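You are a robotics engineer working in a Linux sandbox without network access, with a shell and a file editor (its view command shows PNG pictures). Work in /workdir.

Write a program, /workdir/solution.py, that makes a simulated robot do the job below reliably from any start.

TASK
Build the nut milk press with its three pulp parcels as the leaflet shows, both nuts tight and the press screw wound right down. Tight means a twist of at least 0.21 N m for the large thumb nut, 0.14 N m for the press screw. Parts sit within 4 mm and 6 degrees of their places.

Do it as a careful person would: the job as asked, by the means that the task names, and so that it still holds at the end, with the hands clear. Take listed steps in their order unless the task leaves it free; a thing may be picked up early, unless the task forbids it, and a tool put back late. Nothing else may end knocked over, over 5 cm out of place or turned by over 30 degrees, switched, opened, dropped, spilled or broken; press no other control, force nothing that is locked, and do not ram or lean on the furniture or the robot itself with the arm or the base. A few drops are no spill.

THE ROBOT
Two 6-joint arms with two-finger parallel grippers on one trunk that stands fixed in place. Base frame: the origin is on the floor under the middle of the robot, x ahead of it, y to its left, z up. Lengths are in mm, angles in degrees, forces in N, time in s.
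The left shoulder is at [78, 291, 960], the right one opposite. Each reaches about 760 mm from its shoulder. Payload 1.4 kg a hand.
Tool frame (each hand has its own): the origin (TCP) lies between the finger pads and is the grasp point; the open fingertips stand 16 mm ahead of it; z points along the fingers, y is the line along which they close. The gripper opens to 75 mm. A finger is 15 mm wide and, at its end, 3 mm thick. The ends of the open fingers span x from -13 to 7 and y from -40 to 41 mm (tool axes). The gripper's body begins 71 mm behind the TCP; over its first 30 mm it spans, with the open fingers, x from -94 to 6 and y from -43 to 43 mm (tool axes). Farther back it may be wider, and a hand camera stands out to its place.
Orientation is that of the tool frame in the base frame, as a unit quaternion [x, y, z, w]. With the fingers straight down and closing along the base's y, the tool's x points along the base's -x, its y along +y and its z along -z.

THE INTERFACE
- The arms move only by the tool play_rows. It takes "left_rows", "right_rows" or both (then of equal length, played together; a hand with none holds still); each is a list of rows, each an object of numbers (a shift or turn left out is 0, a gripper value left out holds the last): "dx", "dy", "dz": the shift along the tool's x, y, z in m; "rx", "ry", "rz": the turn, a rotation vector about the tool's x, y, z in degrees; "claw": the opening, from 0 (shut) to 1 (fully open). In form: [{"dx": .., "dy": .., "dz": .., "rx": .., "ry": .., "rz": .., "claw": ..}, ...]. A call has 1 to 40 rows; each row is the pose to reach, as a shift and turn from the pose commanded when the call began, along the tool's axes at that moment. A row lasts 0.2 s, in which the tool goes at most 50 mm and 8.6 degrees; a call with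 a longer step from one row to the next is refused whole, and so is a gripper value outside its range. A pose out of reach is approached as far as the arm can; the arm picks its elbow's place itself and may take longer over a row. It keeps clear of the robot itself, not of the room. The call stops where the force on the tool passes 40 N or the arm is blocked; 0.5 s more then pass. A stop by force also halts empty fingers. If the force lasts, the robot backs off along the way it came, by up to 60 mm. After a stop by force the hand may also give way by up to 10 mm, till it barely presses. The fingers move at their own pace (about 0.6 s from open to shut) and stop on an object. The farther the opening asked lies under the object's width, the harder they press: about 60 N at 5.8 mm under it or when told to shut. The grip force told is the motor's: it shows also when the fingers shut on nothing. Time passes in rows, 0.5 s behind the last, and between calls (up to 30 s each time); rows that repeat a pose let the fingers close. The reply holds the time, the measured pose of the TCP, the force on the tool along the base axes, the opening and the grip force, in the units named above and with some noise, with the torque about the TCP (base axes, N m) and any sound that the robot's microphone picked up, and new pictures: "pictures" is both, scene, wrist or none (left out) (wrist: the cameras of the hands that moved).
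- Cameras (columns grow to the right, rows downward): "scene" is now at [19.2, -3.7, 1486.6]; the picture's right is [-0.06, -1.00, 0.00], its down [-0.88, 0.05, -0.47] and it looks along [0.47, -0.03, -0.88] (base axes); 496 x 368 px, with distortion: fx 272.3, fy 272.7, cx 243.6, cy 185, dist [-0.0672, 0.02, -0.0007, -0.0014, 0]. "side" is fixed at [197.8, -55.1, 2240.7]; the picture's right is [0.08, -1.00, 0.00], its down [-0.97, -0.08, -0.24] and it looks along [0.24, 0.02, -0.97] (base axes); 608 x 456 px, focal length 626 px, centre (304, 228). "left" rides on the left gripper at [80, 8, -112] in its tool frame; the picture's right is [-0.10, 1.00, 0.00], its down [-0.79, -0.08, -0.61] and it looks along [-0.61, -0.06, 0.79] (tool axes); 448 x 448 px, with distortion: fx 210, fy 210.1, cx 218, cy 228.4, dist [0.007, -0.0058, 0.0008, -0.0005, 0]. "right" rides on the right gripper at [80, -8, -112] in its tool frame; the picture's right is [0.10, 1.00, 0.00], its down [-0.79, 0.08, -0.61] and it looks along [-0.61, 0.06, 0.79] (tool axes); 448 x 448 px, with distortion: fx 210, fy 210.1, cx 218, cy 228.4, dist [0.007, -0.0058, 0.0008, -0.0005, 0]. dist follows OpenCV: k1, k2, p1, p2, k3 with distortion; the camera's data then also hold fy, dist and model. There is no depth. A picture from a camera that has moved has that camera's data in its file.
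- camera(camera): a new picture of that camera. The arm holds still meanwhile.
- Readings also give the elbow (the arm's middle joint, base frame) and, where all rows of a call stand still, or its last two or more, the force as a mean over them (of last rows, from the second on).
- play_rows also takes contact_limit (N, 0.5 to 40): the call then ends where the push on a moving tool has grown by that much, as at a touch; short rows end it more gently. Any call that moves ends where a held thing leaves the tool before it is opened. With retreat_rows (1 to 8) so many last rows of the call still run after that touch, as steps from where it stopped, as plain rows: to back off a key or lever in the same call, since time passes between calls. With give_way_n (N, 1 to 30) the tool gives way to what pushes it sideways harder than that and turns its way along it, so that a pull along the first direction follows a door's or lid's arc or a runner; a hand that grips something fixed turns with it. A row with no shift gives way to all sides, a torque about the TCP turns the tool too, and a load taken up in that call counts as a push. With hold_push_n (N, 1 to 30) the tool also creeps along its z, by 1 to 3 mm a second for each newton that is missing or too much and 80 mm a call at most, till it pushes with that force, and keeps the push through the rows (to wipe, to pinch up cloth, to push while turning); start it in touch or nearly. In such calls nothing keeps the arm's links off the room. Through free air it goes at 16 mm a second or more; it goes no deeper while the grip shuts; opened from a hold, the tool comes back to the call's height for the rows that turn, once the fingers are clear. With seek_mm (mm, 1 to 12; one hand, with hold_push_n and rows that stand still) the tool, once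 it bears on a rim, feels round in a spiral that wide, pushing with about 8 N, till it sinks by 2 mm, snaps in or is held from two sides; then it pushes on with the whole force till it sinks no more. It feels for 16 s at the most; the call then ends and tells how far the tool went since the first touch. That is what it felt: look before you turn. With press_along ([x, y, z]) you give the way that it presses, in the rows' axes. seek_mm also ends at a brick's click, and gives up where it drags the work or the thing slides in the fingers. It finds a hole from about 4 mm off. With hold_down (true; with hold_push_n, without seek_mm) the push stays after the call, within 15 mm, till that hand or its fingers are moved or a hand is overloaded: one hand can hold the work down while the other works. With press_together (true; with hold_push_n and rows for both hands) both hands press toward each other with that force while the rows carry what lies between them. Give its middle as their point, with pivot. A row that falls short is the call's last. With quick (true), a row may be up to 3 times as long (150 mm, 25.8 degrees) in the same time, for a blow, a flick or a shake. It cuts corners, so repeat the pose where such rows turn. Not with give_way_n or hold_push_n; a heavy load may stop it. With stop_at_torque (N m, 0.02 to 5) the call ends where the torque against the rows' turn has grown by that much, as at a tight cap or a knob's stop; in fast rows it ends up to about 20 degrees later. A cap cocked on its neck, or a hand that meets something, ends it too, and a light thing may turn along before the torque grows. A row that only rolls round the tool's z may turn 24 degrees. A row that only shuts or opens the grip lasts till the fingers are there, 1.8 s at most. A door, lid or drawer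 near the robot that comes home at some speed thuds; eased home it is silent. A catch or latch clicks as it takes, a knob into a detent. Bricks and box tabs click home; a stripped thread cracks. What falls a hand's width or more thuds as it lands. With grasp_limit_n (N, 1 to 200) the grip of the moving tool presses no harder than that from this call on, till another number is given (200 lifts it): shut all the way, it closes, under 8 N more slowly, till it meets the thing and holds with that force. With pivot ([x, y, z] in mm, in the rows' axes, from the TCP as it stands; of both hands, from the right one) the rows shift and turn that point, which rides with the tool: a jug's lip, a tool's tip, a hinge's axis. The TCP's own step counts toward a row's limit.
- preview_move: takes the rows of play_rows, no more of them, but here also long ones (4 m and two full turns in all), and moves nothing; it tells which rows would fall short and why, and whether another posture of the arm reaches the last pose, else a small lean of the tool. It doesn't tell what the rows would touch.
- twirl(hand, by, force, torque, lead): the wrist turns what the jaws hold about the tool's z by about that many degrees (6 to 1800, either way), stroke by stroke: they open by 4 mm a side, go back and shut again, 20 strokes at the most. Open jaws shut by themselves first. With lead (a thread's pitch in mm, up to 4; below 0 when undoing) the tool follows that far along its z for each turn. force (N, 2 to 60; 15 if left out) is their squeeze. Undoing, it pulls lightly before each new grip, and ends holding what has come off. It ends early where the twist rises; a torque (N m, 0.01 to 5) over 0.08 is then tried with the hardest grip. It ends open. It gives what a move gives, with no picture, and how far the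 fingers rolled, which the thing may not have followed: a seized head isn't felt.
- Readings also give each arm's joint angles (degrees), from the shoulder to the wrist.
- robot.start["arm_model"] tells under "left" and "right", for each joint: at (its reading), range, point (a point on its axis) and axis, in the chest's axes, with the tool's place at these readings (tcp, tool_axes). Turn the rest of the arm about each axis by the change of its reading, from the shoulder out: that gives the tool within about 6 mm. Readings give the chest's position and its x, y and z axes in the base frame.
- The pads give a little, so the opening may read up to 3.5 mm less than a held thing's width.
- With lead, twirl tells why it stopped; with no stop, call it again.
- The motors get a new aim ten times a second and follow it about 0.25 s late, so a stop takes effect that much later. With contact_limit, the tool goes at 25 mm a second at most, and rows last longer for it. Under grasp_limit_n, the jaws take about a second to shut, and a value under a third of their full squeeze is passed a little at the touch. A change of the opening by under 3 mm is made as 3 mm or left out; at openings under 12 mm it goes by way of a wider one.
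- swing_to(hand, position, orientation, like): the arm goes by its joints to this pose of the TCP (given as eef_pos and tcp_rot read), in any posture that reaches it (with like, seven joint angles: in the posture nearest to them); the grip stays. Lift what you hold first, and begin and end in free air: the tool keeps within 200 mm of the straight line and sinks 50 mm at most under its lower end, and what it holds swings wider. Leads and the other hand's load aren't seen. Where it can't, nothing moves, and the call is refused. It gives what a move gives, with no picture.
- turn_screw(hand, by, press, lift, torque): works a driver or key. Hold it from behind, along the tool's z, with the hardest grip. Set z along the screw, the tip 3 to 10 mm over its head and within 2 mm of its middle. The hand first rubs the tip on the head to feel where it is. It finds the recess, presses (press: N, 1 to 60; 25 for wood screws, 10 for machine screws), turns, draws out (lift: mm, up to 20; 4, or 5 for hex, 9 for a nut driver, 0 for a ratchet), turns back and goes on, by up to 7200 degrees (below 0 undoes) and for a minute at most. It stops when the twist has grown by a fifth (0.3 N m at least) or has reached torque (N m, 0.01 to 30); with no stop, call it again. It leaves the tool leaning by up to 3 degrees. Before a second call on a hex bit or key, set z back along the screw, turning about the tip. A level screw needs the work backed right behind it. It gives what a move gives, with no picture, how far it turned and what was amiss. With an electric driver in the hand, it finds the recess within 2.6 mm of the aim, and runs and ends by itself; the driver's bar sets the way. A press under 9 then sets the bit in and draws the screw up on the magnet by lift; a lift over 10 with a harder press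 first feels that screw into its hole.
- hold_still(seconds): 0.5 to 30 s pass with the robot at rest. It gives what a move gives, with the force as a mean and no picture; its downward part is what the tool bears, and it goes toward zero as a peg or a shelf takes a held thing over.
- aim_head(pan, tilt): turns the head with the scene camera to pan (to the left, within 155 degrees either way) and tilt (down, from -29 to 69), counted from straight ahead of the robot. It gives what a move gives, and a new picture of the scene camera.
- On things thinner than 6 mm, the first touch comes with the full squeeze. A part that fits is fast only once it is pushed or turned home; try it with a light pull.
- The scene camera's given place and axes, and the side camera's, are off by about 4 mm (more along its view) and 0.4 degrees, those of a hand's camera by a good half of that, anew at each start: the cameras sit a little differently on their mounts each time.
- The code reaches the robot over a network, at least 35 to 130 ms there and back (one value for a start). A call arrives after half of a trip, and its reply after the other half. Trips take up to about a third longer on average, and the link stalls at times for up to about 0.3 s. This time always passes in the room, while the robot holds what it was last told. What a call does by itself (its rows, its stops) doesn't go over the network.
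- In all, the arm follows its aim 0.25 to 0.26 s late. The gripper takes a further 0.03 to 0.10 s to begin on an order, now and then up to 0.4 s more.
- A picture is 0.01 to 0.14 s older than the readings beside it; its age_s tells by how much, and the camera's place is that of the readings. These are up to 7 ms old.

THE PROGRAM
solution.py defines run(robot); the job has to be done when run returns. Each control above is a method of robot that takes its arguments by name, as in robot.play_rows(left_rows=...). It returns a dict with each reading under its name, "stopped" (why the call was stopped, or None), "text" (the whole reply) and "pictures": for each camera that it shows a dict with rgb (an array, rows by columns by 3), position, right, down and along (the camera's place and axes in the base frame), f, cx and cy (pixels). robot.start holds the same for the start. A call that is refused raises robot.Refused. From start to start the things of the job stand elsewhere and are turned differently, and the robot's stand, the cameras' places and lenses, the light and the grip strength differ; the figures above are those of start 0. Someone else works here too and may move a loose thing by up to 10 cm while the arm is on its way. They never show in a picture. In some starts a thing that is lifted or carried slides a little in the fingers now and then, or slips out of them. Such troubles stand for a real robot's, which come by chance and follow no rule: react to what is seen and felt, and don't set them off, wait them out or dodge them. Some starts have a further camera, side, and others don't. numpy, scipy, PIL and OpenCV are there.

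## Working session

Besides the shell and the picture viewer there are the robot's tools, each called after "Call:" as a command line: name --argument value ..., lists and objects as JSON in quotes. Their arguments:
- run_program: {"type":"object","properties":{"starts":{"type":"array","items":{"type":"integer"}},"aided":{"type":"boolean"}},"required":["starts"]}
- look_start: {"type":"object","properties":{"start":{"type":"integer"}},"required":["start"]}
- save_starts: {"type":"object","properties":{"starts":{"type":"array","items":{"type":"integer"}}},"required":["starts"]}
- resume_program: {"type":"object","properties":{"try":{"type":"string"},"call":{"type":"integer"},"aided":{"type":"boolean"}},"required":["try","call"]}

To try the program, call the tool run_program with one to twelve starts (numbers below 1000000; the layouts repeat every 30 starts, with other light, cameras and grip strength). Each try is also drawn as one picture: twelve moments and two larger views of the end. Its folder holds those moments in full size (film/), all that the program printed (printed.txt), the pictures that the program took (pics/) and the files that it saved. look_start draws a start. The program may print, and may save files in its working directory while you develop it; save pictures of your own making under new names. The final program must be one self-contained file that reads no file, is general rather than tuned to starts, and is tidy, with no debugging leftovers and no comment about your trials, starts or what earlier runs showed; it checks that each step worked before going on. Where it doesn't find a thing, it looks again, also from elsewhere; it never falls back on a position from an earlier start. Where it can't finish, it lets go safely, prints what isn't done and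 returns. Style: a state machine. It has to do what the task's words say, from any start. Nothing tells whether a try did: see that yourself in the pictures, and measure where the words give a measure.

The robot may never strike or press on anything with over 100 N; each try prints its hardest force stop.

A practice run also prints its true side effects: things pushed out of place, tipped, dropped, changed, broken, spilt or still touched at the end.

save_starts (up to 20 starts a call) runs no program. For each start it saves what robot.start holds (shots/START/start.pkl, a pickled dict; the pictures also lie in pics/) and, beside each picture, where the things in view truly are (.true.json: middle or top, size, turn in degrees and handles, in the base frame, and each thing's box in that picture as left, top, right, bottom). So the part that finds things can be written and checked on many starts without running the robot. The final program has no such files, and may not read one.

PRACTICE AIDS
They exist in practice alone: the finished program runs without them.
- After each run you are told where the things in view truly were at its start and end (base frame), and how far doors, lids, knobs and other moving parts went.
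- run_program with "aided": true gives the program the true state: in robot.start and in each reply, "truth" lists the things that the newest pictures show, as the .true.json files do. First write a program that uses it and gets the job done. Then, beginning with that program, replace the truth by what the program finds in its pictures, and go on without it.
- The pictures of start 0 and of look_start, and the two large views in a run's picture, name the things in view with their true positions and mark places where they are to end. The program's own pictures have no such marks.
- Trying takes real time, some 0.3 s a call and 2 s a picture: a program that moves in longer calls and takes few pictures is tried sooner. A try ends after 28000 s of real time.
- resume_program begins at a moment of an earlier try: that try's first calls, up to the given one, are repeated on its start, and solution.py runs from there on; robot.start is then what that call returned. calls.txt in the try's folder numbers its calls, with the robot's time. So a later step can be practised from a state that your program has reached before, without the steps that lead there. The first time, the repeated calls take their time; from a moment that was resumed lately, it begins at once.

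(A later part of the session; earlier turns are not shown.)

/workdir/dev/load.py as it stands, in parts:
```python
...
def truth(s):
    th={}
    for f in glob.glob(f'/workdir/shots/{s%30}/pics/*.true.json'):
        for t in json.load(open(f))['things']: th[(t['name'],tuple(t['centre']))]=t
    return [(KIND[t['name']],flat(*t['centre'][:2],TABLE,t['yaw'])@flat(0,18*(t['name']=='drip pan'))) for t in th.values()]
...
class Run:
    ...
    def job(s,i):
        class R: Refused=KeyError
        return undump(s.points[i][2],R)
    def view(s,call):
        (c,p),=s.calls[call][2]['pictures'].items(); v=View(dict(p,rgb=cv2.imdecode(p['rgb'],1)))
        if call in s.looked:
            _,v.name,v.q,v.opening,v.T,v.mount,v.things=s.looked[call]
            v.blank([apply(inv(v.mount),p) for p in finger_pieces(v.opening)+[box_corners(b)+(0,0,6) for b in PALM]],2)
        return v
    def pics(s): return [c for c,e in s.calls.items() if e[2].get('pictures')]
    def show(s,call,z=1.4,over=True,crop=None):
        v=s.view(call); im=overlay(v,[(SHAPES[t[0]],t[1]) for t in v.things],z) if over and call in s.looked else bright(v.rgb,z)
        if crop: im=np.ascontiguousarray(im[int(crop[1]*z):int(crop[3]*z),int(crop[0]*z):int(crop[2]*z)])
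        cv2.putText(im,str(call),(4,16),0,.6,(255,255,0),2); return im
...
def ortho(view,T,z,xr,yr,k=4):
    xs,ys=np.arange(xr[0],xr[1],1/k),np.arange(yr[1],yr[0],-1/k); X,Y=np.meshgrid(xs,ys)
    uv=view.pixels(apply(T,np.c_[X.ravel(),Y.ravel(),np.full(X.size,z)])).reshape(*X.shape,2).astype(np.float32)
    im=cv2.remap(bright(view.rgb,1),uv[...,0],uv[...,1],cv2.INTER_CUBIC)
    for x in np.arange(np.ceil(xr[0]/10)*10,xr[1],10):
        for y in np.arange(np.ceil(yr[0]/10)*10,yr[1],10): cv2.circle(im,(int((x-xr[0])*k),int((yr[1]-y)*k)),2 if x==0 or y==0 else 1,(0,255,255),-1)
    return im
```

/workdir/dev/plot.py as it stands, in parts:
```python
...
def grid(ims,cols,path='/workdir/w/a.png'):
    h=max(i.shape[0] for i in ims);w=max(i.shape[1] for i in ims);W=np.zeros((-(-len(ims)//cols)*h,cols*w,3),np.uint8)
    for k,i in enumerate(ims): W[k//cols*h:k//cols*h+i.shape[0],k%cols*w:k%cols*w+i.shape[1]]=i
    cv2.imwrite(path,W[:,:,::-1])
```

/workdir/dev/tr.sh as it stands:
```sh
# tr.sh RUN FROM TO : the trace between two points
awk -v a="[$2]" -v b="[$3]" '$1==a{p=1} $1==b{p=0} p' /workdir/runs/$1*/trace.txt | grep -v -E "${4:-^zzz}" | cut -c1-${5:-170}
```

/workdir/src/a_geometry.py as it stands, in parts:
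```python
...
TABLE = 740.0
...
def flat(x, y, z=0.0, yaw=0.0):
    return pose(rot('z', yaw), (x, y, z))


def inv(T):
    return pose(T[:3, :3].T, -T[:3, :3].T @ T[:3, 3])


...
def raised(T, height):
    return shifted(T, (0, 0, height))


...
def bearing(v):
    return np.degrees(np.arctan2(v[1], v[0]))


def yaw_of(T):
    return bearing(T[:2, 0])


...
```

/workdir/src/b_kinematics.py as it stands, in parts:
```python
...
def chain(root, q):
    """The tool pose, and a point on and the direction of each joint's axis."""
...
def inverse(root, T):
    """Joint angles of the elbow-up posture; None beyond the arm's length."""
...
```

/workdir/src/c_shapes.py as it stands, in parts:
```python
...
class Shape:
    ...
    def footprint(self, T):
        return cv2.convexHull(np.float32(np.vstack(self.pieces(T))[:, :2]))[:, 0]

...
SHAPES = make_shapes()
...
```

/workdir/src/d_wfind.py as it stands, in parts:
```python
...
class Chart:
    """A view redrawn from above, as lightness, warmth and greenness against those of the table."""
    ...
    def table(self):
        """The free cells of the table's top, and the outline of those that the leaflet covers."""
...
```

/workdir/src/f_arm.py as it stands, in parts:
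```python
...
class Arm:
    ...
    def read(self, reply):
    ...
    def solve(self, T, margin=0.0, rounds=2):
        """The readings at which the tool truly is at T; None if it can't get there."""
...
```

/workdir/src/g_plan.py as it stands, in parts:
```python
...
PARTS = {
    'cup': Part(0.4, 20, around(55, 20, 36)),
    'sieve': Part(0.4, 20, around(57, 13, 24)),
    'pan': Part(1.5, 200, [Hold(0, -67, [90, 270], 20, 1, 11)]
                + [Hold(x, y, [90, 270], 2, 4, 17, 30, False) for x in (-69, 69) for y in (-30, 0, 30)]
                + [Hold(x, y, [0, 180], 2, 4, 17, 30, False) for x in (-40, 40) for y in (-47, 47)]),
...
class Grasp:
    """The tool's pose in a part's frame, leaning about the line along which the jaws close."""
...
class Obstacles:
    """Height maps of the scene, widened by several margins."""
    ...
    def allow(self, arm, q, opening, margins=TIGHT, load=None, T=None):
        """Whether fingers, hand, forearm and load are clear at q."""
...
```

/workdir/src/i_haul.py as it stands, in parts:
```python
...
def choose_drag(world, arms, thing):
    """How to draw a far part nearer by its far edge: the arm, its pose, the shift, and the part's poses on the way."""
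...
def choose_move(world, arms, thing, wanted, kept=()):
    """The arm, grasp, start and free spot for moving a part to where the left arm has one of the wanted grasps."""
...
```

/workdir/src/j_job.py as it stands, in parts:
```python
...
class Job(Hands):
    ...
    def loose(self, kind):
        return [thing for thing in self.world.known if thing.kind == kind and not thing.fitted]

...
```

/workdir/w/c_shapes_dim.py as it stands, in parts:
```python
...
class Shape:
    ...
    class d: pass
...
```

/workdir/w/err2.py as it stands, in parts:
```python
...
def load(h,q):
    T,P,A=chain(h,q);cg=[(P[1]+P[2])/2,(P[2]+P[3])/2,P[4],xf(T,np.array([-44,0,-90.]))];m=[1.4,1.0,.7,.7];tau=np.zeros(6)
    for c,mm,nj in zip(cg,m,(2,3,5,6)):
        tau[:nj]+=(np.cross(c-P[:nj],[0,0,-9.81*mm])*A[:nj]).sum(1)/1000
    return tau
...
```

```bash
cd /workdir; for s in 90 92 93 96 97 100 101; do awk '/fit step 2 /{p=1} /fetch step 3|recover step 2/{if(p&&n++>=0)p=0} p' runs/020_start$s/trace.txt | grep -E "hover|lowered|seen|lies|level|Trouble" | awk '/hover/{h=$0; next} {if(h)print h; h=""; print}' | sed -e 's/  */ /g' | cut -c1-90 | sed "s/^/$s/" | head -16; done
```

```text
90 hover 0.75 0.82 [ 0.3 1.9 3.8 0.2 -1. -0.1]
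90 lowered [-0.1 -1.5 -3.7 -1.4 -0.9 -0.1] proud -1.40
90 hover 0.77 0.82 [-0.3 0.8 2.6 -0.3 -0.7 -0.1]
90 lowered [-0.3 -1.7 -4. -1.7 -0.7 -0.1] proud -1.37
90 hover 0.76 0.83 [ 0. 2. 3.9 0.1 -0.6 0.1]
90 lowered [-0. -0.5 -4.2 -1.4 -0.6 0.1] proud -2.07
90 seen 0.77 [ 0.4 2.9 0.5 0.7 -0.4 0. ]
90 lies 0.81 [ 0.5 2.3 -0.4] 0.83
90 level 0.81 [ 0.7 2.1 -0. ] -0.24
92 hover 0.78 0.83 [ 0.4 1.9 3.4 0.8 0.5 -0. ]
92 lowered [ 0.2 0. -3.7 -0.2 0.7 0. ] proud -2.60
92 seen 0.77 [0. 1.1 6. 0.4 0.8 0.2]
92 lies 0.80 [-0.4 -0.3 3. ] 5.23
92Trouble: the pan does not sit
93 hover 0.80 0.80 [ 0.5 1.2 2.8 0.6 -0.5 0. ]
93 lowered [ 0.3 -0.1 -5. -0.3 -0.5 0. ] proud -4.14
93 seen 0.80 [-0.9 2.4 4.2 1. 0.3 0. ]
93 lies 0.84 [-0.7 0.5 -0.6] 1.59
93 level 0.83 [-0.9 0.8 -0. ] -0.40
96 hover 0.80 0.79 [ 0. 1.6 5.5 0.7 -0.8 -0. ]
96 lowered [-0.4 -2.4 -3.6 -1. -0.7 0. ] proud -1.83
96 hover 0.79 0.78 [-0.5 0.7 1.9 0.4 -0.6 0.1]
96 lowered [-0.2 -1.3 -4.1 -0.7 -0.7 0.1] proud -2.72
96 seen 0.79 [-0.1 -1. 6.6 -0.2 -0.8 0.1]
96 lies 0.79 [-0.4 -2.2 2.8] 4.61
96Trouble: the pan does not sit
96 hover 0.79 0.79 [-0.1 2.4 3.7 1. -0.7 0.1]
96 lowered [-0.1 -1.1 -3.3 -0.2 -0.7 -0. ] proud -2.27
96 hover 0.76 0.79 [-0.4 0.1 1.9 0.1 -0.6 0. ]
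96 lowered [-0.2 -1.5 -3.7 -0.7 -0.8 0.1] proud -2.19
96 hover 0.77 0.80 [ 0.1 -0.1 1.1 -0.2 -0.6 -0.1]
96 lowered [-0. -1.3 -4.3 -0.8 -0.6 -0.1] proud -2.85
96 seen 0.77 [ 0.5 -0.3 6.1 -0.2 -0.4 0. ]
96 lies 0.81 [-0.4 -0.8 2. ] 3.99
96 level 0.67 [ 0.1 2. -0.1] 0.37
97 hover 0.78 0.79 [ 0.4 2.1 4.2 -0.2 -0.5 -0.1]
97 lowered [ 0.5 -1.4 -4.6 -2. -0.6 -0.1] proud -1.63
97 seen 0.80 [ 0.6 -1.1 6.8 0.2 -0.6 0. ]
97 lies 0.80 [-0.5 -1.9 2.1] 4.02
97 level 0.59 [-0.2 -2.9 0.1] 0.40
100 hover 0.84 0.81 [-0.7 -3.7 6.8 -1.1 0.9 0.1]
100 lowered [ 0.2 2.2 -8.5 1.5 0.5 0.1] proud -6.63
100 seen 0.84 [0.2 0.7 0.6 0.2 0.3 0.5]
100 lies 0.83 [0.6 0.1 0.1] 1.13
100 level 0.83 [ 0.7 -0. 0. ] 0.95
101 hover 0.80 0.81 [ 0.4 0.8 2.4 -0.4 -0.4 0.3]
101 lowered [ 0.2 -1.1 -3.8 -1.6 -0.3 -0. ] proud -1.38
101 hover 0.79 0.82 [ 0.1 0.8 2.1 -0.3 -0.3 0.2]
101 lowered [ 0.1 -1.6 -3.2 -1.6 -0.3 0.2] proud -0.75
101 hover 0.81 0.82 [-0.2 1.6 3.2 -0. -0.3 -0. ]
101 lowered [-0.5 -1.3 -3.5 -1.7 -0.3 0. ] proud -0.99
101 hover 0.81 0.82 [-0.1 1.1 3.5 -0.3 -0.1 0. ]
101 lowered [-0.2 -1.6 -3.7 -1.8 -0.1 0. ] proud -1.12
101 hover 0.81 0.82 [ 0.1 2.5 4.4 0.3 -0.3 0.1]
101 lowered [-0. -1. -3.1 -1.6 -0.3 0.1] proud -0.70
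101 hover 0.82 0.82 [ 0.4 2. 4.9 0.4 -0.7 0. ]
101 lowered [ 0.3 -0.9 -7.3 -1.4 -0.6 0. ] proud -5.16
101 seen 0.80 [ 0.9 1.7 1.5 1.7 -0.6 -0.1]
101 lies 0.82 [ 0.9 -0.3 -0.5] 1.18
101 level 0.81 [ 0.9 -0.3 -0. ] -0.02
```

```bash
cd /workdir; cat > w/t.py <<'E'
exec(open('/workdir/dev/load.py').read())
r=Run('020_start96'); print([(i,p[0],p[1]) for i,p in enumerate(r.points) if 328<=p[0]<=470]); print([c for c in r.pics() if 328<c<410])
E
python w/t.py
```

```text
[(33, 328, 'advance'), (34, 328, 'fetch'), (35, 355, 'fetch'), (36, 373, 'fit'), (37, 405, 'check'), (38, 407, 'recover'), (39, 413, 'search'), (40, 413, 'fetch'), (41, 424, 'fit'), (42, 467, 'check'), (43, 469, 'advance'), (44, 469, 'fetch')]
[331, 344, 347, 355, 358, 373, 376, 379, 384, 388, 395, 400, 407]
```

```bash
cd /workdir; cat > w/t.py <<'E'
exec(open('/workdir/dev/load.py').read())
r=Run('020_start96')
grid([r.show(376,1.5,False),r.show(400,1.5,True),r.show(407,1.5,False),r.show(328,1.5,False)],2)
E
python w/t.py
```

```text
(no output)
```

View /workdir/w/a.png

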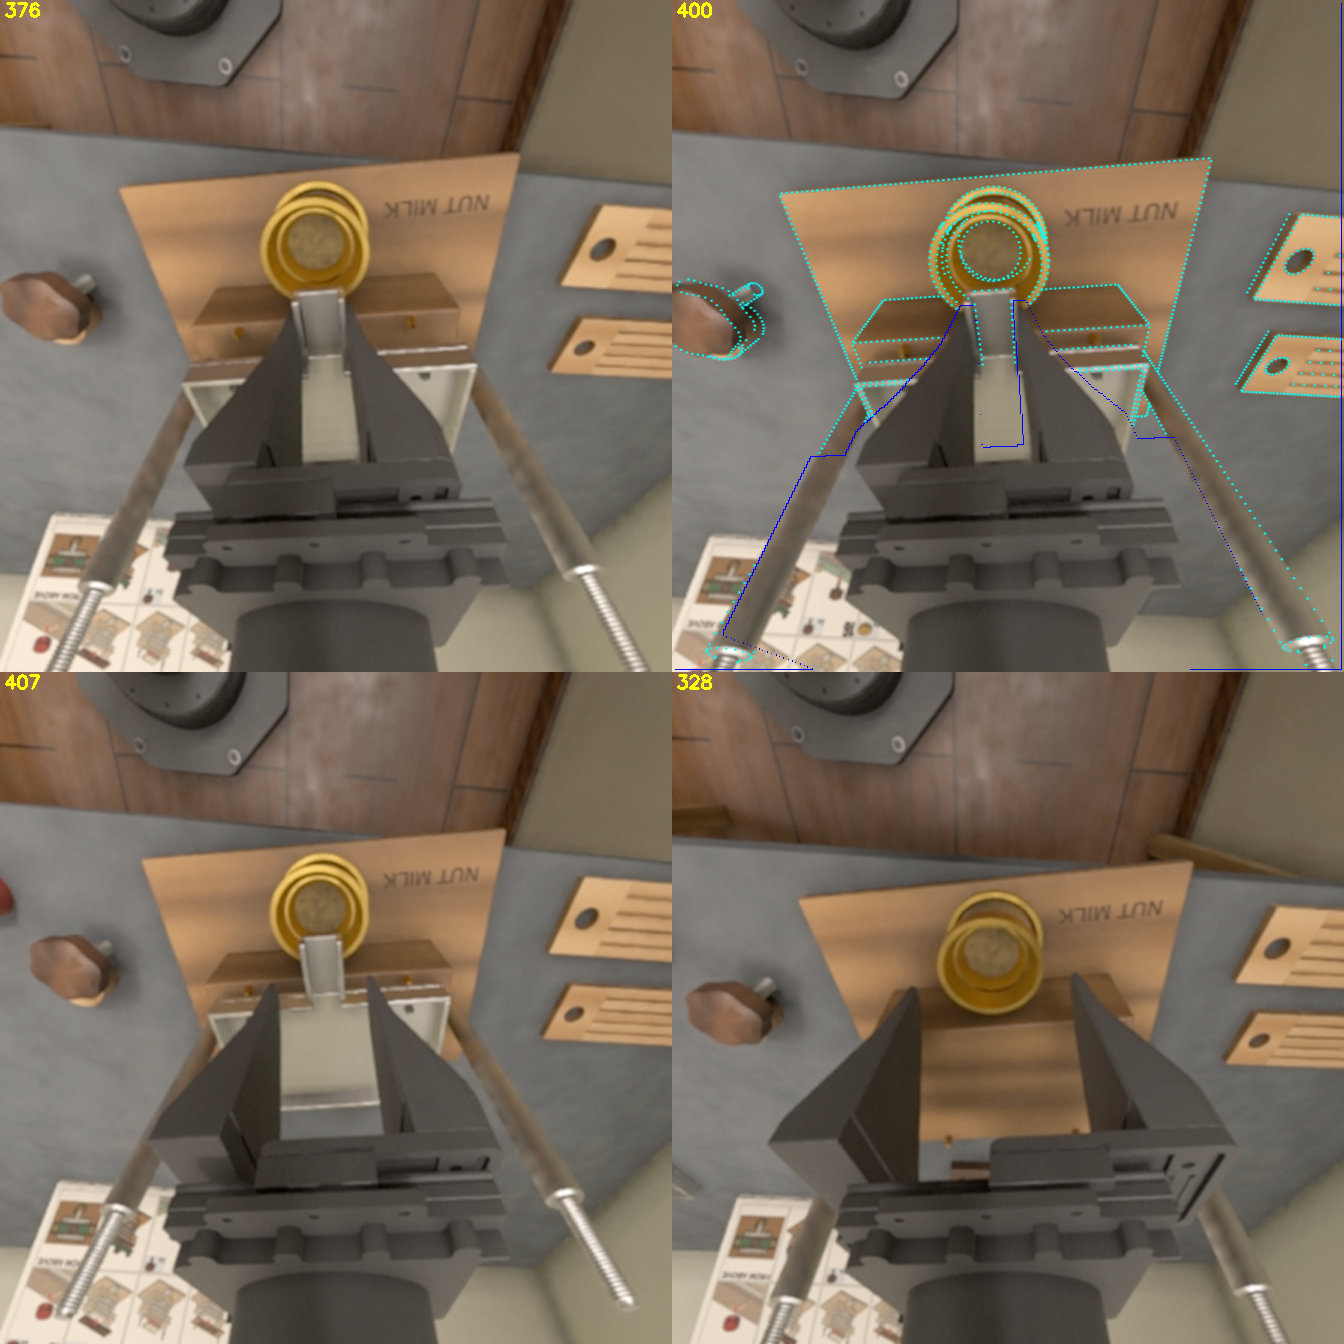

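```bash
cd /workdir; for s in 90 93 100; do awk '/fit step (5|7|9|11|12) /{p=1; print} /fetch step|recover step/{p=0} p' runs/020_start$s/trace.txt | grep -E "fit|hover|lowered|down|seen|lies|Trouble" | awk '/hover/{h=$0; next} {if(h)print h; h=""; print}' | sed -e 's/  */ /g' | cut -c1-70 | sed "s/^/$s/" | head -${n:-28}; done
cat > w/t.py <<'E'
exec(open('/workdir/dev/load.py').read())
r=Run('020_start96'); ims=[]
for c in [c for c in r.pics() if c in r.looked and 200<c<330][::2]:
    v=r.view(c); B=[t for t in v.things if t[0]=='base'][0]
    if B[2]: ims.append(ortho(v,B[1],68,(-85,85),(-35,92),2.5))
grid(ims[:6],3)
E
python w/t.py
```

```text
90[38] fit step 5 call 474 t 712 real 931
90[38] fit step 5 call 474 t 712 real 931
90 hover 0.77 0.84 [-0.1 0.1 1.5 1.1 0.9 -0.1]
90 lowered [ 0.1 1. -10.7 3.2 0.9 -0. ] proud -7.50
90 hover 0.77 0.83 [ 0. -0.6 1.9 0.7 0.9 -0. ]
90 lowered [ 0.1 1.1 -10.1 2.6 0.9 -0. ] proud -7.08
90 down [ 0.7 -0.4 -0.4 0.3 0.2 0.1]
90 seen 0.78 [0.8 0.3 0.1 0.4 0.2 0.1]
90 lies 0.80 [-1. -0.4 1. ] 1.43
90[48] fit step 7 call 616 t 901 real 1145
90[48] fit step 7 call 616 t 901 real 1145
90 hover 0.76 0.78 [ 1.6 -5.3 -0.8 0.4 -0.4 -0. ]
90 lowered [ 0.5 -1.9 -13.9 -0.8 0. -0. ] proud -13.45
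90 hover 0.74 0.78 [ 0. 0.6 2.8 0.3 0.2 -0.1]
90 lowered [ -0.1 -1.8 -12.6 -2.2 0.4 -0.2] proud -10.78
90 down [-0.1 0.7 -0.9 -0.2 0.2 -0. ]
90 seen 0.75 [-0.5 0.5 0.2 0.1 0.2 0.1]
90 lies 0.78 [-7.1 1.4 9.7] 14.26
90Trouble: the rack does not sit
90[56] fit step 7 call 701 t 1020 real 1275
90[56] fit step 7 call 701 t 1020 real 1275
90 hover 0.78 0.85 [-0.2 -1.2 4.6 -0.6 0.1 -0. ]
90 lowered [ -0.3 -0.1 -11.1 2.1 0.1 -0. ] proud -9.94
90 hover 0.77 0.80 [ 0.6 0.3 1. 0. -0.2 0.1]
90 lowered [ 0.2 1.5 -10.3 1.7 -0. 0.1] proud -9.35
90 down [ 0.1 -0.2 7.2 -0.2 -0.1 0.1]
90 seen 0.79 [-0.3 -0.6 9. -0.7 0.6 0.3]
90 lies 0.79 [-0.3 0.1 1.2] 0.20
93[38] fit step 5 call 495 t 767 real 1031
93[38] fit step 5 call 495 t 767 real 1031
93 hover 0.75 0.73 [-0.1 0.3 3.3 -1.4 -0.2 0.1]
93 lowered [ -0.2 -0.5 -12.8 -4.1 0. 0.1] proud -10.71
93 hover 0.76 0.73 [-0.1 0.8 2.7 -0.6 0.5 -0. ]
93 lowered [ -0.2 -0.4 -12.6 -2.9 0.6 0.1] proud -9.93
93 down [-0.5 0.8 -0.4 -0.1 0. 0. ]
93 seen 0.75 [-0.8 0.4 1.1 -0.3 -0.2 -0.2]
93 lies 0.81 [-0.9 0.2 0.9] 0.84
93[50] fit step 7 call 598 t 924 real 1220
93[50] fit step 7 call 598 t 924 real 1220
93 hover 0.80 0.77 [-0. 0.9 4.8 0.2 -0.5 0. ]
93 lowered [ 0.3 -0.4 -13.7 -3. -1.1 0. ] proud -10.18
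93 hover 0.80 0.77 [ 0. 0.2 2.7 -0.3 -0.5 -0.1]
93 lowered [ -0.1 -2. -13.5 -3. -0.9 -0.1] proud -10.24
93 down [-1.1 -0.4 -2.6 -0.4 -0.1 0. ]
93 seen 0.82 [-0.7 -0.9 -1.2 -0.3 -0.2 0. ]
93 lies 0.81 [-1. -0.6 1. ] 0.08
93[59] fit step 9 call 695 t 1059 real 1367
93[59] fit step 9 call 695 t 1059 real 1367
93 hover 0.75 0.81 [ 0.4 0.2 4.1 -0. -0.3 -0.1]
93 lowered [ 0.3 -0.2 -9.3 -2.2 0. -0.1] proud -8.11
93 hover 0.76 0.76 [ 0.3 1. 5.2 0.5 -0.8 0. ]
93 lowered [ -0.1 -1.3 -10.9 -2.2 -0.4 0. ] proud -9.04
93 down [-0.3 -0.4 2.2 0.5 -0.3 0.2]
93 seen 0.78 [-1.4 -0.2 1.9 0.5 -0.5 0.2]
93 lies 0.77 [-0.8 -0.5 1.6] 4.43
93[67] fit step 11 call 774 t 1156 real 1476
100[34] fit step 5 call 459 t 707 real 889
100[34] fit step 5 call 459 t 707 real 889
100 hover 0.77 0.82 [-0.5 0.1 5.3 0. -0.2 0.1]
100 lowered [ -0.4 -0.5 -12.3 -3.3 0.4 0.2] proud -9.86
100 hover 0.77 0.82 [-0. 0.7 6.3 1. 0. 0. ]
100 lowered [ -0.6 -1.4 -13.1 -2.5 0.7 -0. ] proud -10.47
100 down [-0.4 0.2 -1.9 -0.3 0.2 -0. ]
100 seen 0.75 [-0.1 -0.1 -0.4 0.2 0.2 -0. ]
100 lies 0.81 [0.1 0.7 3. ] 12.11
100Trouble: the rack does not sit
```

View /workdir/w/a.png

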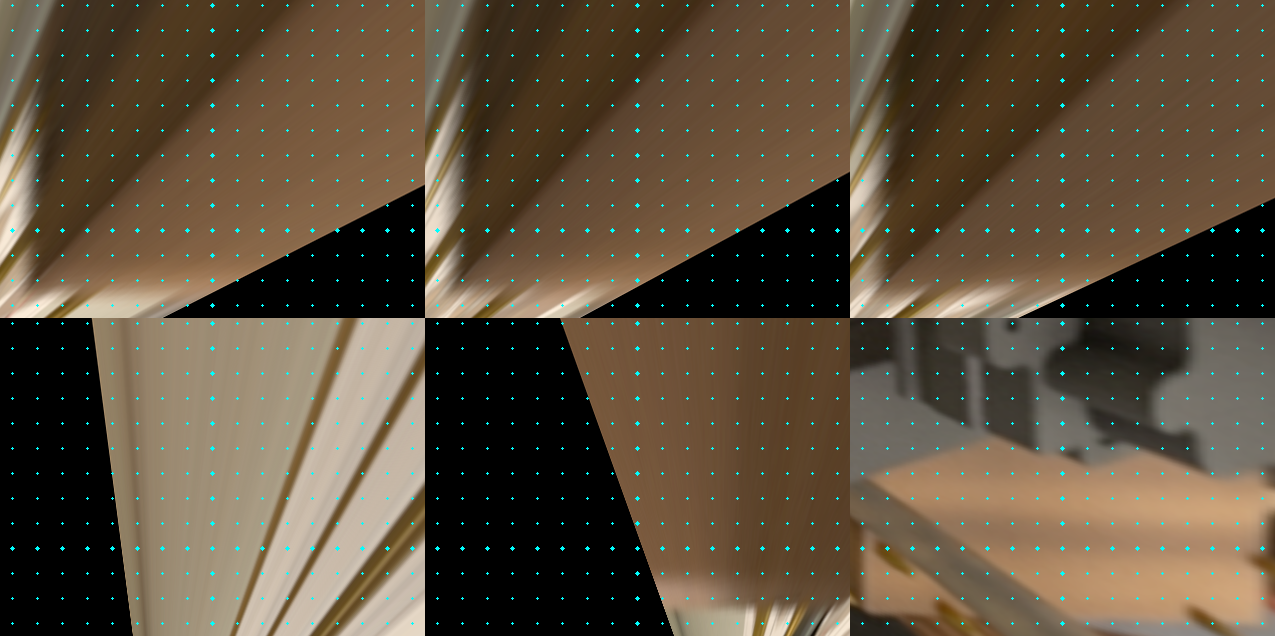

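```bash
cd /workdir; cat > w/t.py <<'E'
exec(open('/workdir/dev/load.py').read())
ims=[]
for n,b in (('90',653),('100',487)):
    r=Run('020_start'+n); print(n); p=[c for c in r.pics() if c<=b][-2:]
    B=[t for t in r.view(p[0]).things if t[0]=='base'][0][1]
    ims+=[r.show(p[0],1.4,False,(60,60,400,380)),r.show(p[1],1.4,False,(60,60,400,380))]
    for c in range(p[0]-2,b):
        if c in r.sent:
            name,aims,q,P,_,who=r.sent[c]; rep=r.calls[c][2]; L=inv(B)@P; print(c,who[:14],'aim',aims[-1].round(1),'q',q.round(1),L[:3,3].round(1),rep[name+'_opening'])
grid(ims,2)
E
python w/t.py
```

```text
90
644 follow<fit aim [  0.1  25.5 100.1  54.7 -12.4  89.3] q [ -0.6  24.   98.3  57.1 -11.1  89.4] [ -1.6  29.  137.5] 54.9
645 relax<sight_pr aim [ -0.4  23.9  98.1  57.  -11.1  89.5] q [ -0.6  23.9  98.2  57.2 -11.   89.4] [ -1.9  29.2 138.6] 54.9
647 relax<release aim [ -0.4  23.9  98.1  57.1 -11.   89.5] q [ -0.6  23.8  98.2  57.3 -11.   89.4] [ -3.8  28.9 138.9] 54.9
648 grip<release aim [ -0.4  23.9  98.1  57.1 -11.   89.5] q [ -0.6  23.8  98.2  57.3 -11.   89.4] [ -3.8  28.9 138.9] 72.0
649 grip<release aim [ -0.4  23.9  98.1  57.1 -11.   89.5] q [ -0.6  23.8  98.2  57.3 -11.   89.4] [ -3.8  28.9 138.9] 72.0
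650 follow<release aim [ -0.4  21.5  95.4  60.8 -11.   89.5] q [ -0.6  23.3  96.5  60.  -11.   89.4] [ -3.9  27.8 149.5] 72.0
651 follow<release aim [ -0.4  20.4  90.9  67.  -11.   89.5] q [ -0.6  22.2  91.9  66.2 -11.   89.4] [ -4.   27.1 175.9] 72.0
652 relax<sight_pr aim [ -0.4  22.3  91.8  66.1 -11.   89.5] q [ -0.6  22.3  92.   66.  -11.   89.4] [ -4.   27.3 174.9] 72.0
100
478 follow<fit aim [  8.7  14.3 121.3  41.5  -2.4  82.6] q [  8.4  12.8 119.9  44.   -1.2  81.8] [ 35.7  27.6 112.5] 55.0
479 relax<sight_pr aim [  8.4  12.6 119.5  43.9  -1.1  81.8] q [  8.4  12.6 119.8  44.1  -1.2  81.8] [ 35.6  27.1 113.5] 55.0
481 relax<release aim [  8.4  12.5 119.5  44.   -1.2  81.7] q [  8.4  12.6 119.8  44.1  -1.2  81.8] [ 35.7  27.8 114.4] 55.0
482 grip<release aim [  8.4  12.5 119.5  44.   -1.2  81.7] q [  8.4  12.6 119.8  44.1  -1.2  81.7] [ 35.6  27.6 114.5] 72.0
483 grip<release aim [  8.4  12.5 119.5  44.   -1.2  81.7] q [  8.4  12.6 119.8  44.1  -1.2  81.7] [ 35.6  27.6 114.5] 72.0
484 follow<release aim [  8.4   9.6 116.9  48.   -1.2  81.7] q [  8.4  11.  118.4  46.6  -1.2  81.7] [ 35.9  27.3 127.3] 72.0
485 follow<release aim [  8.4   6.9 113.1  54.2  -1.2  81.7] q [  8.4   8.4 114.4  52.8  -1.1  81.7] [ 36.   26.4 156.2] 72.0
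486 relax<sight_pr aim [  8.4   8.3 114.2  52.7  -1.1  81.6] q [  8.4   8.5 114.5  52.5  -1.1  81.7] [ 35.9  25.8 155.4] 72.0
```

View /workdir/w/a.png

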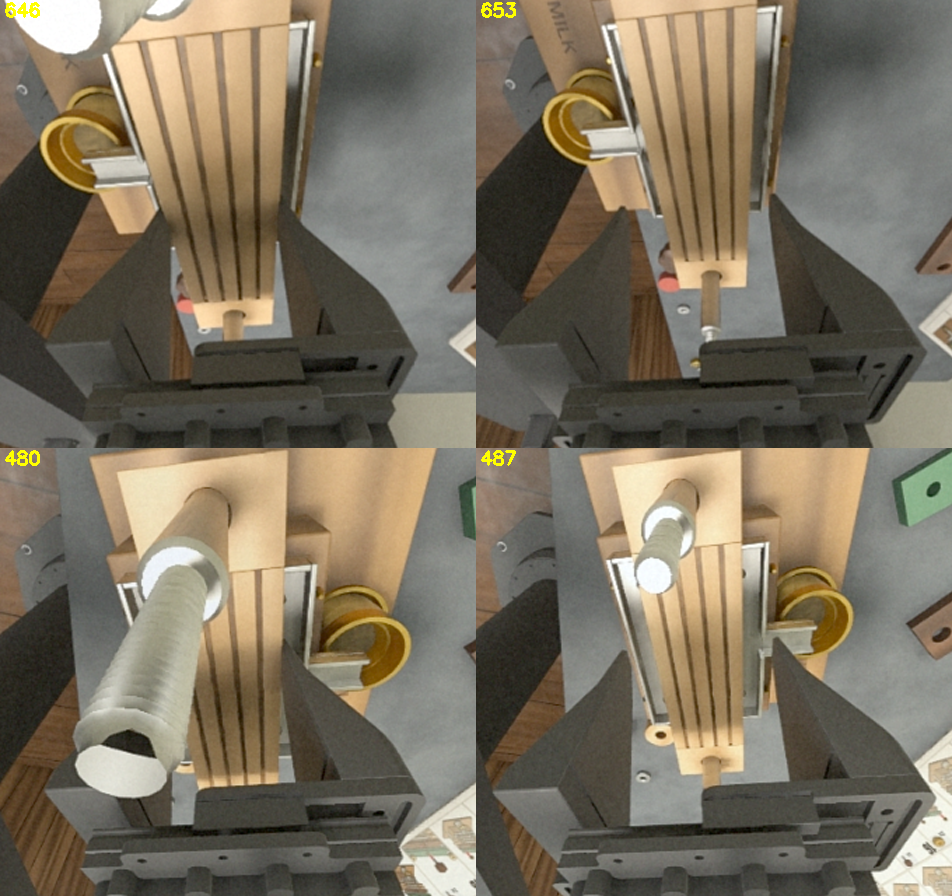

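```bash
cd /workdir; grep -E "shift|plan|base|drawn|Trouble|tug|post|put" runs/020_start101/trace.txt | grep -v "^\[" | sed -e 's/  */ /g' | cut -c1-150 | head -32
```

```text
 base [526.9 63.5] -87.69 346 [510.1 599.3]
 plan 00000000111111 [346.5 327.1] -87.39 ['rack', 'rack', 'bar']
 shift rack left 45.52 tilt 0 0 0 [519.2 322.7] 91.18 [228. 602.] 90.00
 put [-0.3 -0.6 -0.1 -0.2 0.1 -0.3]
 base [526.9 63.5] -87.70 348 [510.1 599.3]
 plan 00000000111111 [346.5 327.1] -87.39 ['rack', 'bar']
 shift rack left 51.10 tilt 0 0 0 [433.1 321.8] 91.62 [396. 546.] 0.00
 put [ 1.2 0.1 1. 0.3 -0.1 -0.2]
 base [526.9 63.7] -87.71 348 [510.1 599.2]
 plan 00000000111111 [346.5 327.1] -87.39 ['bar']
 shift bar left 32.25 tilt 0 0 0 [309.8 317.6] 59.70 [214. 98.] -90.00
 put [-2.5 -1.1 -7.4 -0.1 0.3 -0. ]
 base [526.1 63.1] -87.92 350 [509.9 598.6]
 plan 00000000111111 [346.5 327.1] -87.39 ['board']
 shift board left 105.17 tilt 30 0 0 [642.8 362. ] 94.76 [396. 630.] 0.00
Trouble: the jaws missed the board
 base [526.1 63.2] -87.92 348 [509.8 598.6]
 plan 11111111111111 [346.9 365.4] -77.17 []
 post 1 85 65 0.78 14.50
 tug 10.00 (20+35j) (61+5j) up 3.87 slip (-7+7j) 0.61 [-3.7 -8. 1.6] [535. 111.2] -77.35
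 tug 7.48 40j (6+3j) up 3.17 slip (-3+2j) 0.85 [6.1 1.2 0.3] [531.8 117.3] -77.22
 tug 10.48 (20+35j) (59-4j) up 2.60 slip (-4+1j) 0.82 [ 1.1 -2.2 1.1] [547.4 154. ] -65.01
 tug 8.19 (-20+35j) (20+13j) up 2.27 slip (-3+2j) 0.85 [-0.8 1.3 -0.1] [529.5 168.3] -67.82
 tug 10.53 (-20+35j) (28+9j) up 2.01 slip (-3+2j) 0.83 [-0.8 2.3 -1.4] [512.3 191.1] -70.84
 tug 12.00 40j (43-7j) up 2.59 slip (-4+1j) 0.85 [ 0.6 -1.2 0.4] [510.1 226.8] -64.37
 tug 11.67 (-20+35j) (26+9j) up 1.50 slip (-3+1j) 0.86 [-0.5 1.8 -0.7] [492. 247.7] -66.51
 tug 13.29 (-20+35j) (36+2j) up 0.98 slip (-4+1j) 0.85 [-0.1 -0.3 -0.1] [472.3 277.6] -66.41
 tug 13.80 (-20+35j) (44-4j) up 0.80 slip (-4+0j) 0.82 [ 0.7 -0.7 0.3] [451.3 315. ] -64.48
 tug 13.38 (-49+16j) (48+15j) up -1.78 slip (-3+1j) 0.84 [-1.2 3.7 -1.5] [415.9 326.5] -75.24
 tug 13.74 (-35+20j) (35+13j) up -2.41 slip (-1+0j) 0.76 [ 0.9 2.7 -0.7] [390.8 338.8] -82.89
 tug 14.32 (-35+20j) (33+11j) up -2.35 slip (4-1j) 0.78 [-0.2 7.7 -2. ] [372.3 351.1] -92.35
 base [372.3 351.1] -92.35 350 [374.3 339.6]
```

View /workdir/runs/020_start101/film.png

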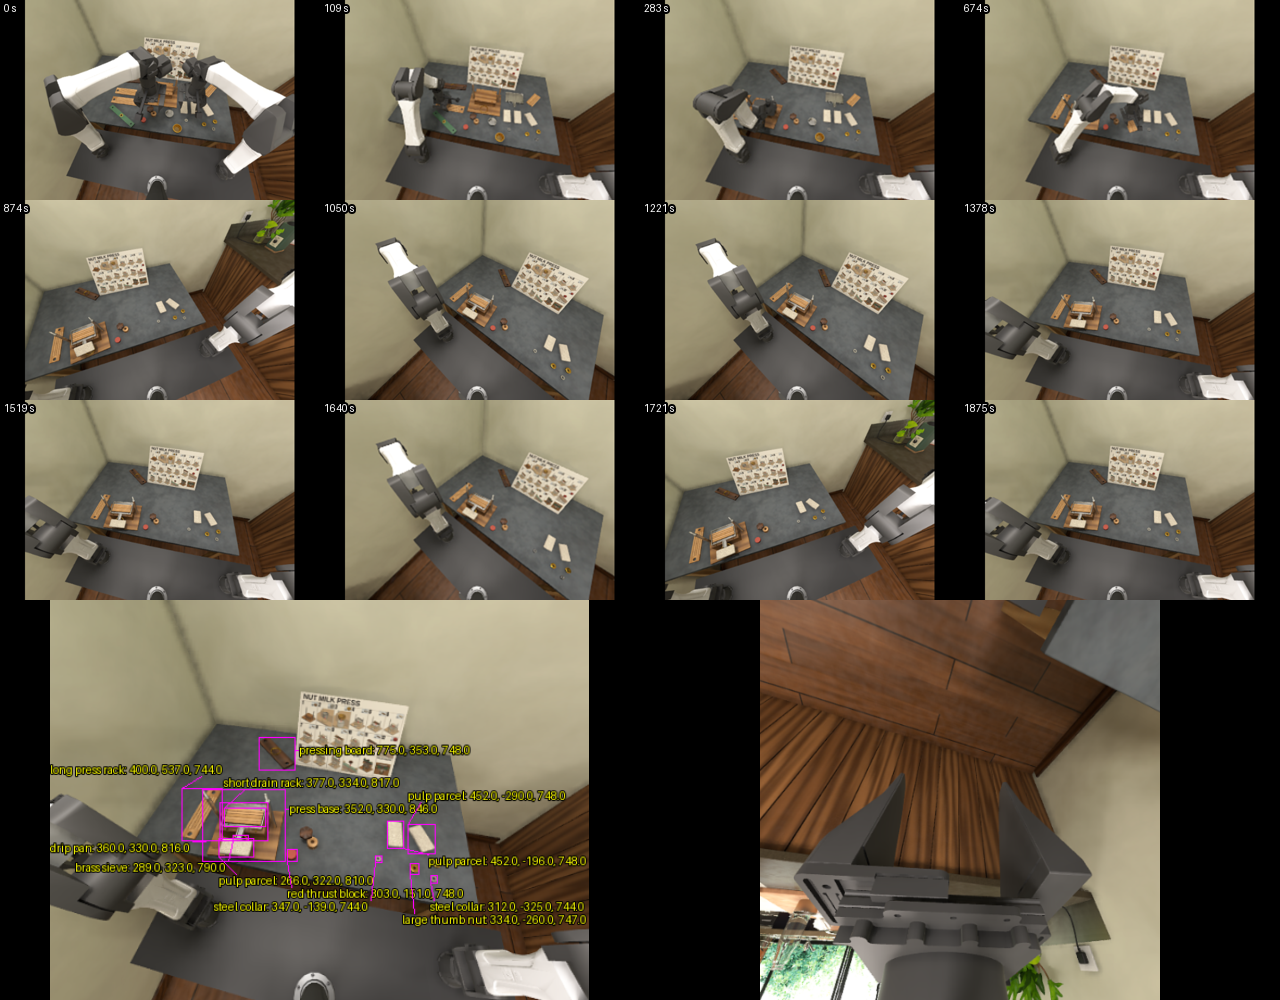

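```bash
cd /workdir; cat > w/t.py <<'E'
exec(open('/workdir/dev/load.py').read())
for s in range(90,102):
    r=Run(f'020_start{s}'); J=r.job(2); W=J.world; top=Chart.GRID[W.table.ravel()]
    f=np.vstack([t.shape.footprint(t.T) for t in W.things])
    print(s,'table',top.min(0),top.max(0),'things',f.min(0).round(),f.max(0).round())
for s in range(12,30):
    f=np.vstack([SHAPES[k].footprint(T) for k,T in truth(s)]); print(s,f.min(0).round(),f.max(0).round(),end=' | ')
E
python w/t.py
```

```text
90 table [ 335.  -457.5] [985. 735.] things [ 342. -415.] [838. 481.]
91 table [ 235.  -397.5] [927.5 800. ] things [ 243. -390.] [731. 519.]
92 table [ 177.5 -207.5] [890. 990.] things [ 178. -211.] [781. 761.]
93 table [ 290.  -467.5] [985.  732.5] things [ 314. -424.] [785. 440.]
94 table [ 232.5 -355. ] [935.  852.5] things [ 260. -317.] [747. 610.]
95 table [ 230.  -357.5] [930. 835.] things [ 248. -305.] [783. 551.]
96 table [ 290.  -417.5] [985. 790.] things [ 313. -377.] [800. 553.]
97 table [ 287.5 -470. ] [985.  737.5] things [ 302. -438.] [765. 466.]
98 table [ 280.  -447.5] [972.5 740. ] things [ 310. -403.] [812. 526.]
99 table [ 232.5 -305. ] [935.  897.5] things [ 237. -276.] [742. 665.]
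100 table [ 240. -360.] [942.5 835. ] things [ 275. -331.] [749. 610.]
101 table [ 177.5 -452.5] [930. 740.] things [ 237. -378.] [708. 477.]
12 [ 235. -260.] [671. 607.] | 13 [ 245. -332.] [712. 656.] | 14 [ 250. -335.] [752. 545.] | 15 [ 333. -348.] [823. 520.] | 16 [ 198. -330.] [696. 630.] | 17 [ 195. -336.] [635. 594.] | 18 [ 247. -335.] [803. 607.] | 19 [ 309. -310.] [821. 547.] | 20 [ 178. -398.] [761. 549.] | 21 [ 312. -376.] [753. 502.] | 22 [ 322. -366.] [752. 485.] | 23 [ 303. -334.] [849. 510.] | 24 [ 293. -359.] [763. 518.] | 25 [ 322. -288.] [803. 615.] | 26 [ 298. -266.] [778. 696.] | 27 [ 291. -337.] [807. 590.] | 28 [ 264. -452.] [684. 486.] | 29 [ 252. -318.] [752. 542.] | 
```

```bash
cd /workdir; bash dev/tr.sh 020_start90 62 70 | head -24 | cut -c1-140; grep -n -B6 -m2 "stopped: None" runs/020_start99/trace.txt | cut -c1-250;  cat > w/t.py <<'E'
exec(open('/workdir/dev/load.py').read())
r=Run('020_start93'); J=r.job(len(r.points)-3); W=J.world
print([(t.kind,t.T[:2,3].round(),t.lost) for t in W.things if not t.fitted]); print([(k,T[:2,3]) for k,T in truth(3) if k in('collar','nut')])
E
python w/t.py
```

```text
[62] check step 8 call 799 t 1156 real 1418
   lies 0.81 [ 0.9 -0.6  2. ] 3.56
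   level 0.76 [ 2.1 -0.4  0.1] 0.34
[63] advance step 8 call 801 t 1156 real 1421
Step 9 done: parcel
[64] fetch step 9 call 801 t 1156 real 1421
   fetch board best 2.94 plan None
Trouble: no way for the left arm
[65] recover step 9 call 801 t 1156 real 1422
[66] search step 9 call 807 t 1168 real 1433
   missing []
[67] fetch step 9 call 807 t 1168 real 1433
   fetch board best 2.94 plan None
Trouble: no way for the left arm
[68] recover step 9 call 807 t 1168 real 1434
[69] search step 9 call 812 t 1176 real 1441
   missing []
104-   post 0 85 65 0.76 14.30
105-     tug 14.36 (-44-1j) (45-8j) up -0.38 slip (-4-3j) 0.83 [0.7 2.8 1.1] [405.2 430.3] -97.87
106-     tug 14.14 (-40+0j) (44-7j) up -0.11 slip (-4-4j) 0.82 [1.3 1.9 1.1] [378.6 431. ] -87.34
107-     tug 13.65 (-40+0j) (43-3j) up -0.49 slip (-4-4j) 0.83 [1.  2.7 2.1] [355.  430.9] -76.33
108-     tug 13.31 (-27+16j) (30+3j) up 2.23 slip (-6-5j) 0.81 [1.5 0.3 0.9] [338.6 443.3] -70.03
109-     ~ 237 {'left hand out of reach, approached as far as the arm can': "row 5 (row 5: the arm would meet the robot's body; short by 7.0 mm and 1.0 degrees)"}
110:Trouble: the left arm was stopped: None
111-[15] recover step 0 call 237 t 436 real 689
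112-     ~ 241 {'left hand out of reach, approached as far as the arm can': "row 1 (row 1: the arm would meet the robot's body; short by 7.0 mm and 2.0 degrees)"}
113:Trouble: the left arm was stopped: None
[('base', array([395., 346.]), False), ('nut', array([ 330., -327.]), False), ('nut', array([ 397., -242.]), False), ('screw', array([421., 138.]), False), ('holder', array([413.,  87.]), False), ('collar', array([ 774., -218.]), False)]
[('collar', array([ 678., -295.])), ('collar', array([ 767., -211.])), ('nut', array([ 391., -238.]))]
```

```bash
cd /workdir; cat > w/t.py <<'E'
exec(open('/workdir/dev/load.py').read())
r=Run('020_start99')
for c in range(230,247):
    if c in r.sent:
        name,aims,q,P,_,who=r.sent[c]; print(c,who[:18],'aim',aims[-1].round(0),'q',q.round(0),P[:3,3].round(0), chain(np.array([60,300,960.]),q)[1][2].round())
r=Run('020_start90'); J=r.job(67); W=J.world
print([(t.kind,t.T[:2,3].round().tolist(),round(yaw_of(t.T))) for t in W.things if not t.fitted]); print(J.left.q,J.right.q,W.wall)
t=J.loose('board')[0]; print(choose_move(W,J.arms,t,{})); d=choose_drag(W,J.arms,t); print(d[0].name,d[1][:3,3],d[0].solve(raised(d[1],30)),d[2],d[4])
r=Run('020_start93'); J=r.job(len(r.points)-3); W=J.world; t=J.loose('collar')[0]; arm=J.right
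for tilt in (55,60,65,70,75):
    g=Grasp(PARTS['collar'].holds[0],0,tilt); T=flat(*t.T[:2,3],TABLE,bearing(t.T[:3,3]-arm.root))@g.T; q=inverse(arm.root,T); print(tilt,q, q is not None and Obstacles(W,[t]).allow(arm,q,44,T=T))
E
python w/t.py
```

```text
230 relax<tug aim [ 35.  20. 155. -58.   4.  -6.] q [ 35.  21. 155. -58.   3.  -6.] [364. 536. 827.] [ 153.  365. 1207.]
231 relax<tug aim [ 35.  21. 155. -58.   3.  -6.] q [ 35.  21. 155. -58.   3.  -6.] [364. 536. 827.] [ 153.  365. 1207.]
233 tug<pull aim [ 43.  19. 159. -57.  15.  -1.] q [ 39.  19. 158. -59.   3.  -5.] [334. 551. 827.] [ 143.  367. 1209.]
234 relax<tug aim [ 39.  19. 158. -59.   3.  -5.] q [ 39.  19. 158. -59.   2.  -6.] [337. 550. 827.] [ 143.  368. 1209.]
235 relax<tug aim [ 39.  19. 157. -59.   2.  -5.] q [ 39.  19. 158. -59.   2.  -6.] [337. 549. 827.] [ 143.  368. 1209.]
237 tug<pull aim [ 41.  16. 171. -54.   6.  -6.] q [ 39.  19. 159. -59.   3.  -6.] [328. 545. 824.] [ 141.  366. 1210.]
238 relax<clear_hands aim [ 39.  18. 159. -60.   3.  -6.] q [ 39.  19. 159. -59.   3.  -6.] [328. 545. 824.] [ 140.  366. 1210.]
239 grip<clear_hands aim [ 39.  18. 159. -60.   3.  -6.] q [ 39.  18. 161. -58.   5.  -6.] [314. 540. 813.] [ 140.  365. 1211.]
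240 grip<clear_hands aim [ 39.  18. 159. -60.   3.  -6.] q [ 39.  18. 161. -58.   5.  -6.] [313. 540. 813.] [ 140.  365. 1211.]
241 follow<back_off aim [ 39.   8. 159. -47.   3.  -6.] q [ 39.  18. 161. -58.   5.  -6.] [312. 541. 813.] [ 139.  365. 1211.]
242 relax<clear_hands aim [ 39.  18. 161. -58.   5.  -5.] q [ 39.  18. 161. -58.   5.  -6.] [311. 541. 813.] [ 139.  365. 1211.]
243 follow<back_off aim [ 39.   8. 159. -47.   5.  -5.] q [ 39.   9. 161. -42.   6.  -5.] [297. 531. 821.] [ 106.  337. 1221.]
244 follow<back_off aim [ 39.  -1. 158. -31.   5.  -5.] q [ 39.   7. 160. -39.   6.  -5.] [295. 529. 823.] [ 100.  333. 1222.]
245 relax<clear_hands aim [ 39.   7. 160. -39.   6.  -5.] q [ 39.   7. 160. -38.   6.  -6.] [295. 530. 823.] [ 100.  332. 1222.]
246 follow<back_off aim [ 39.  -2. 157. -27.   6.  -5.] q [ 39.  -0. 157. -24.   6.  -6.] [286. 522. 834.] [  74.  311. 1224.]
[('bar', [466.0, 616.0], 0), ('base', [400.0, 311.0], -89), ('board', [752.0, 157.0], 91), ('block', [360.0, 38.0], 0), ('nut', [380.0, -289.0], 0), ('nut', [421.0, -208.0], 0), ('screw', [387.0, 136.0], -5), ('collar', [373.0, -53.0], 0), ('holder', [455.0, 94.0], 0), ('collar', [389.0, -341.0], 0)]
[75.42 -7.2  98.78 78.48 -0.33  0.41] [-75.18  -8.52 100.11  78.13   0.26  -0.2 ] 739.0
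None
left [776.93 220.53 759.04] [ -1.66  81.54  37.85   4.82  -5.22 -85.1 ] [-89.49   9.54   0.  ] []
55 None False
60 [ 6.57 82.66 39.95 -2.62 -0.    0.  ] False
65 [  6.57  80.27  49.41 -14.68   0.     0.  ] False
70 [  6.57  79.82  55.32 -25.13   0.    -0.  ] False
75 [  6.57  80.64  58.93 -34.57  -0.     0.  ] False
```

```bash
cd /workdir; cat > w/t.py <<'E'
exec(open('/workdir/dev/load.py').read())
rows=[];fold=[]
for s in range(90,102):
    r=Run(f'020_start{s}'); cs=sorted(r.sent)
    for a,b in zip(cs,cs[1:]):
        A,B=r.sent[a],r.sent[b]
        if b==a+1 and A[0]==B[0] and B[5].startswith('grip') and np.abs(A[1][-1]-B[1][-1]).max()<1e-6 and A[5].startswith('grip'):
            rows.append((s,b,*B[2][1:5],np.linalg.norm(A[3][:3,3]-B[3][:3,3])))
    for c in cs:
        name,aims,q,P,_,who=r.sent[c]
        if aims[:,2].max()>156: i=aims[:,2].argmax(); fold.append((s,c,*aims[i][:5],any('out of reach' in k for k in r.calls[c][2])))
rows=np.array(rows)
for lo,hi in ((20,32),(32,36),(36,40),(40,45),(45,50),(50,60),(60,90),(90,180)):
    m=rows[(rows[:,3]>=lo)&(rows[:,3]<hi)]; print(lo,hi,len(m),np.sort(m[:,-1])[::-1][:6].round(1))
print(rows[rows[:,-1]>3].round(0))
fold=np.array(fold); print(fold[np.argsort(-fold[:,4])][:14].round(0))
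E
python w/t.py
```

```text
20 32 3 [0.1 0.  0. ]
32 36 9 [7.8 3.8 0.1 0.1 0.1 0.1]
36 40 8 [0.1 0.1 0.1 0.  0.  0. ]
40 45 16 [0.2 0.1 0.1 0.1 0.1 0.1]
45 50 19 [0.1 0.1 0.1 0.1 0.1 0.1]
50 60 38 [5.5 0.5 0.2 0.2 0.1 0.1]
60 90 60 [4.7 0.2 0.2 0.2 0.1 0.1]
90 180 201 [7.3 6.  0.5 0.4 0.2 0.2]
[[ 90. 355.  73.  35.  65.   5.   8.]
 [ 90. 673.   1. 132.  20.   7.   7.]
 [ 96. 516.  76.  32.  70. -30.   4.]
 [ 96. 551.  66.  53.  59. -37.   5.]
 [ 97.  55.  59.  68.  44.  30.   5.]
 [100. 502.  24. 103.  61.  -3.   6.]]
[[ 94. 202.  -3.   3. 172. -63.   8.   0.]
 [100. 185.  -8. -34. 171. -22.   2.   0.]
 [ 90. 165. -15.   8. 171. -66.   1.   0.]
 [ 99. 237.  41.  16. 171. -54.   6.   1.]
 [ 92. 145. -39.   6. 171. -62.   2.   0.]
 [ 93. 220.  -7.   6. 171. -63.   0.   0.]
 [ 91. 179.  -4.   6. 171. -62.   9.   0.]
 [ 99. 280.  41.  16. 171. -54.   5.   1.]
 [ 91. 156.  13.   6. 170. -62.   8.   0.]
 [ 92. 158. -15.  16. 170. -56.  -1.   0.]
 [ 97. 267.  20.  12. 170. -64.   3.   0.]
 [101. 188.  18.  17. 169. -52.   2.   0.]
 [101. 173.  -5.  18. 169. -54.   8.   0.]
 [101. 182.  19.  13. 169. -63.   4.   0.]]
```

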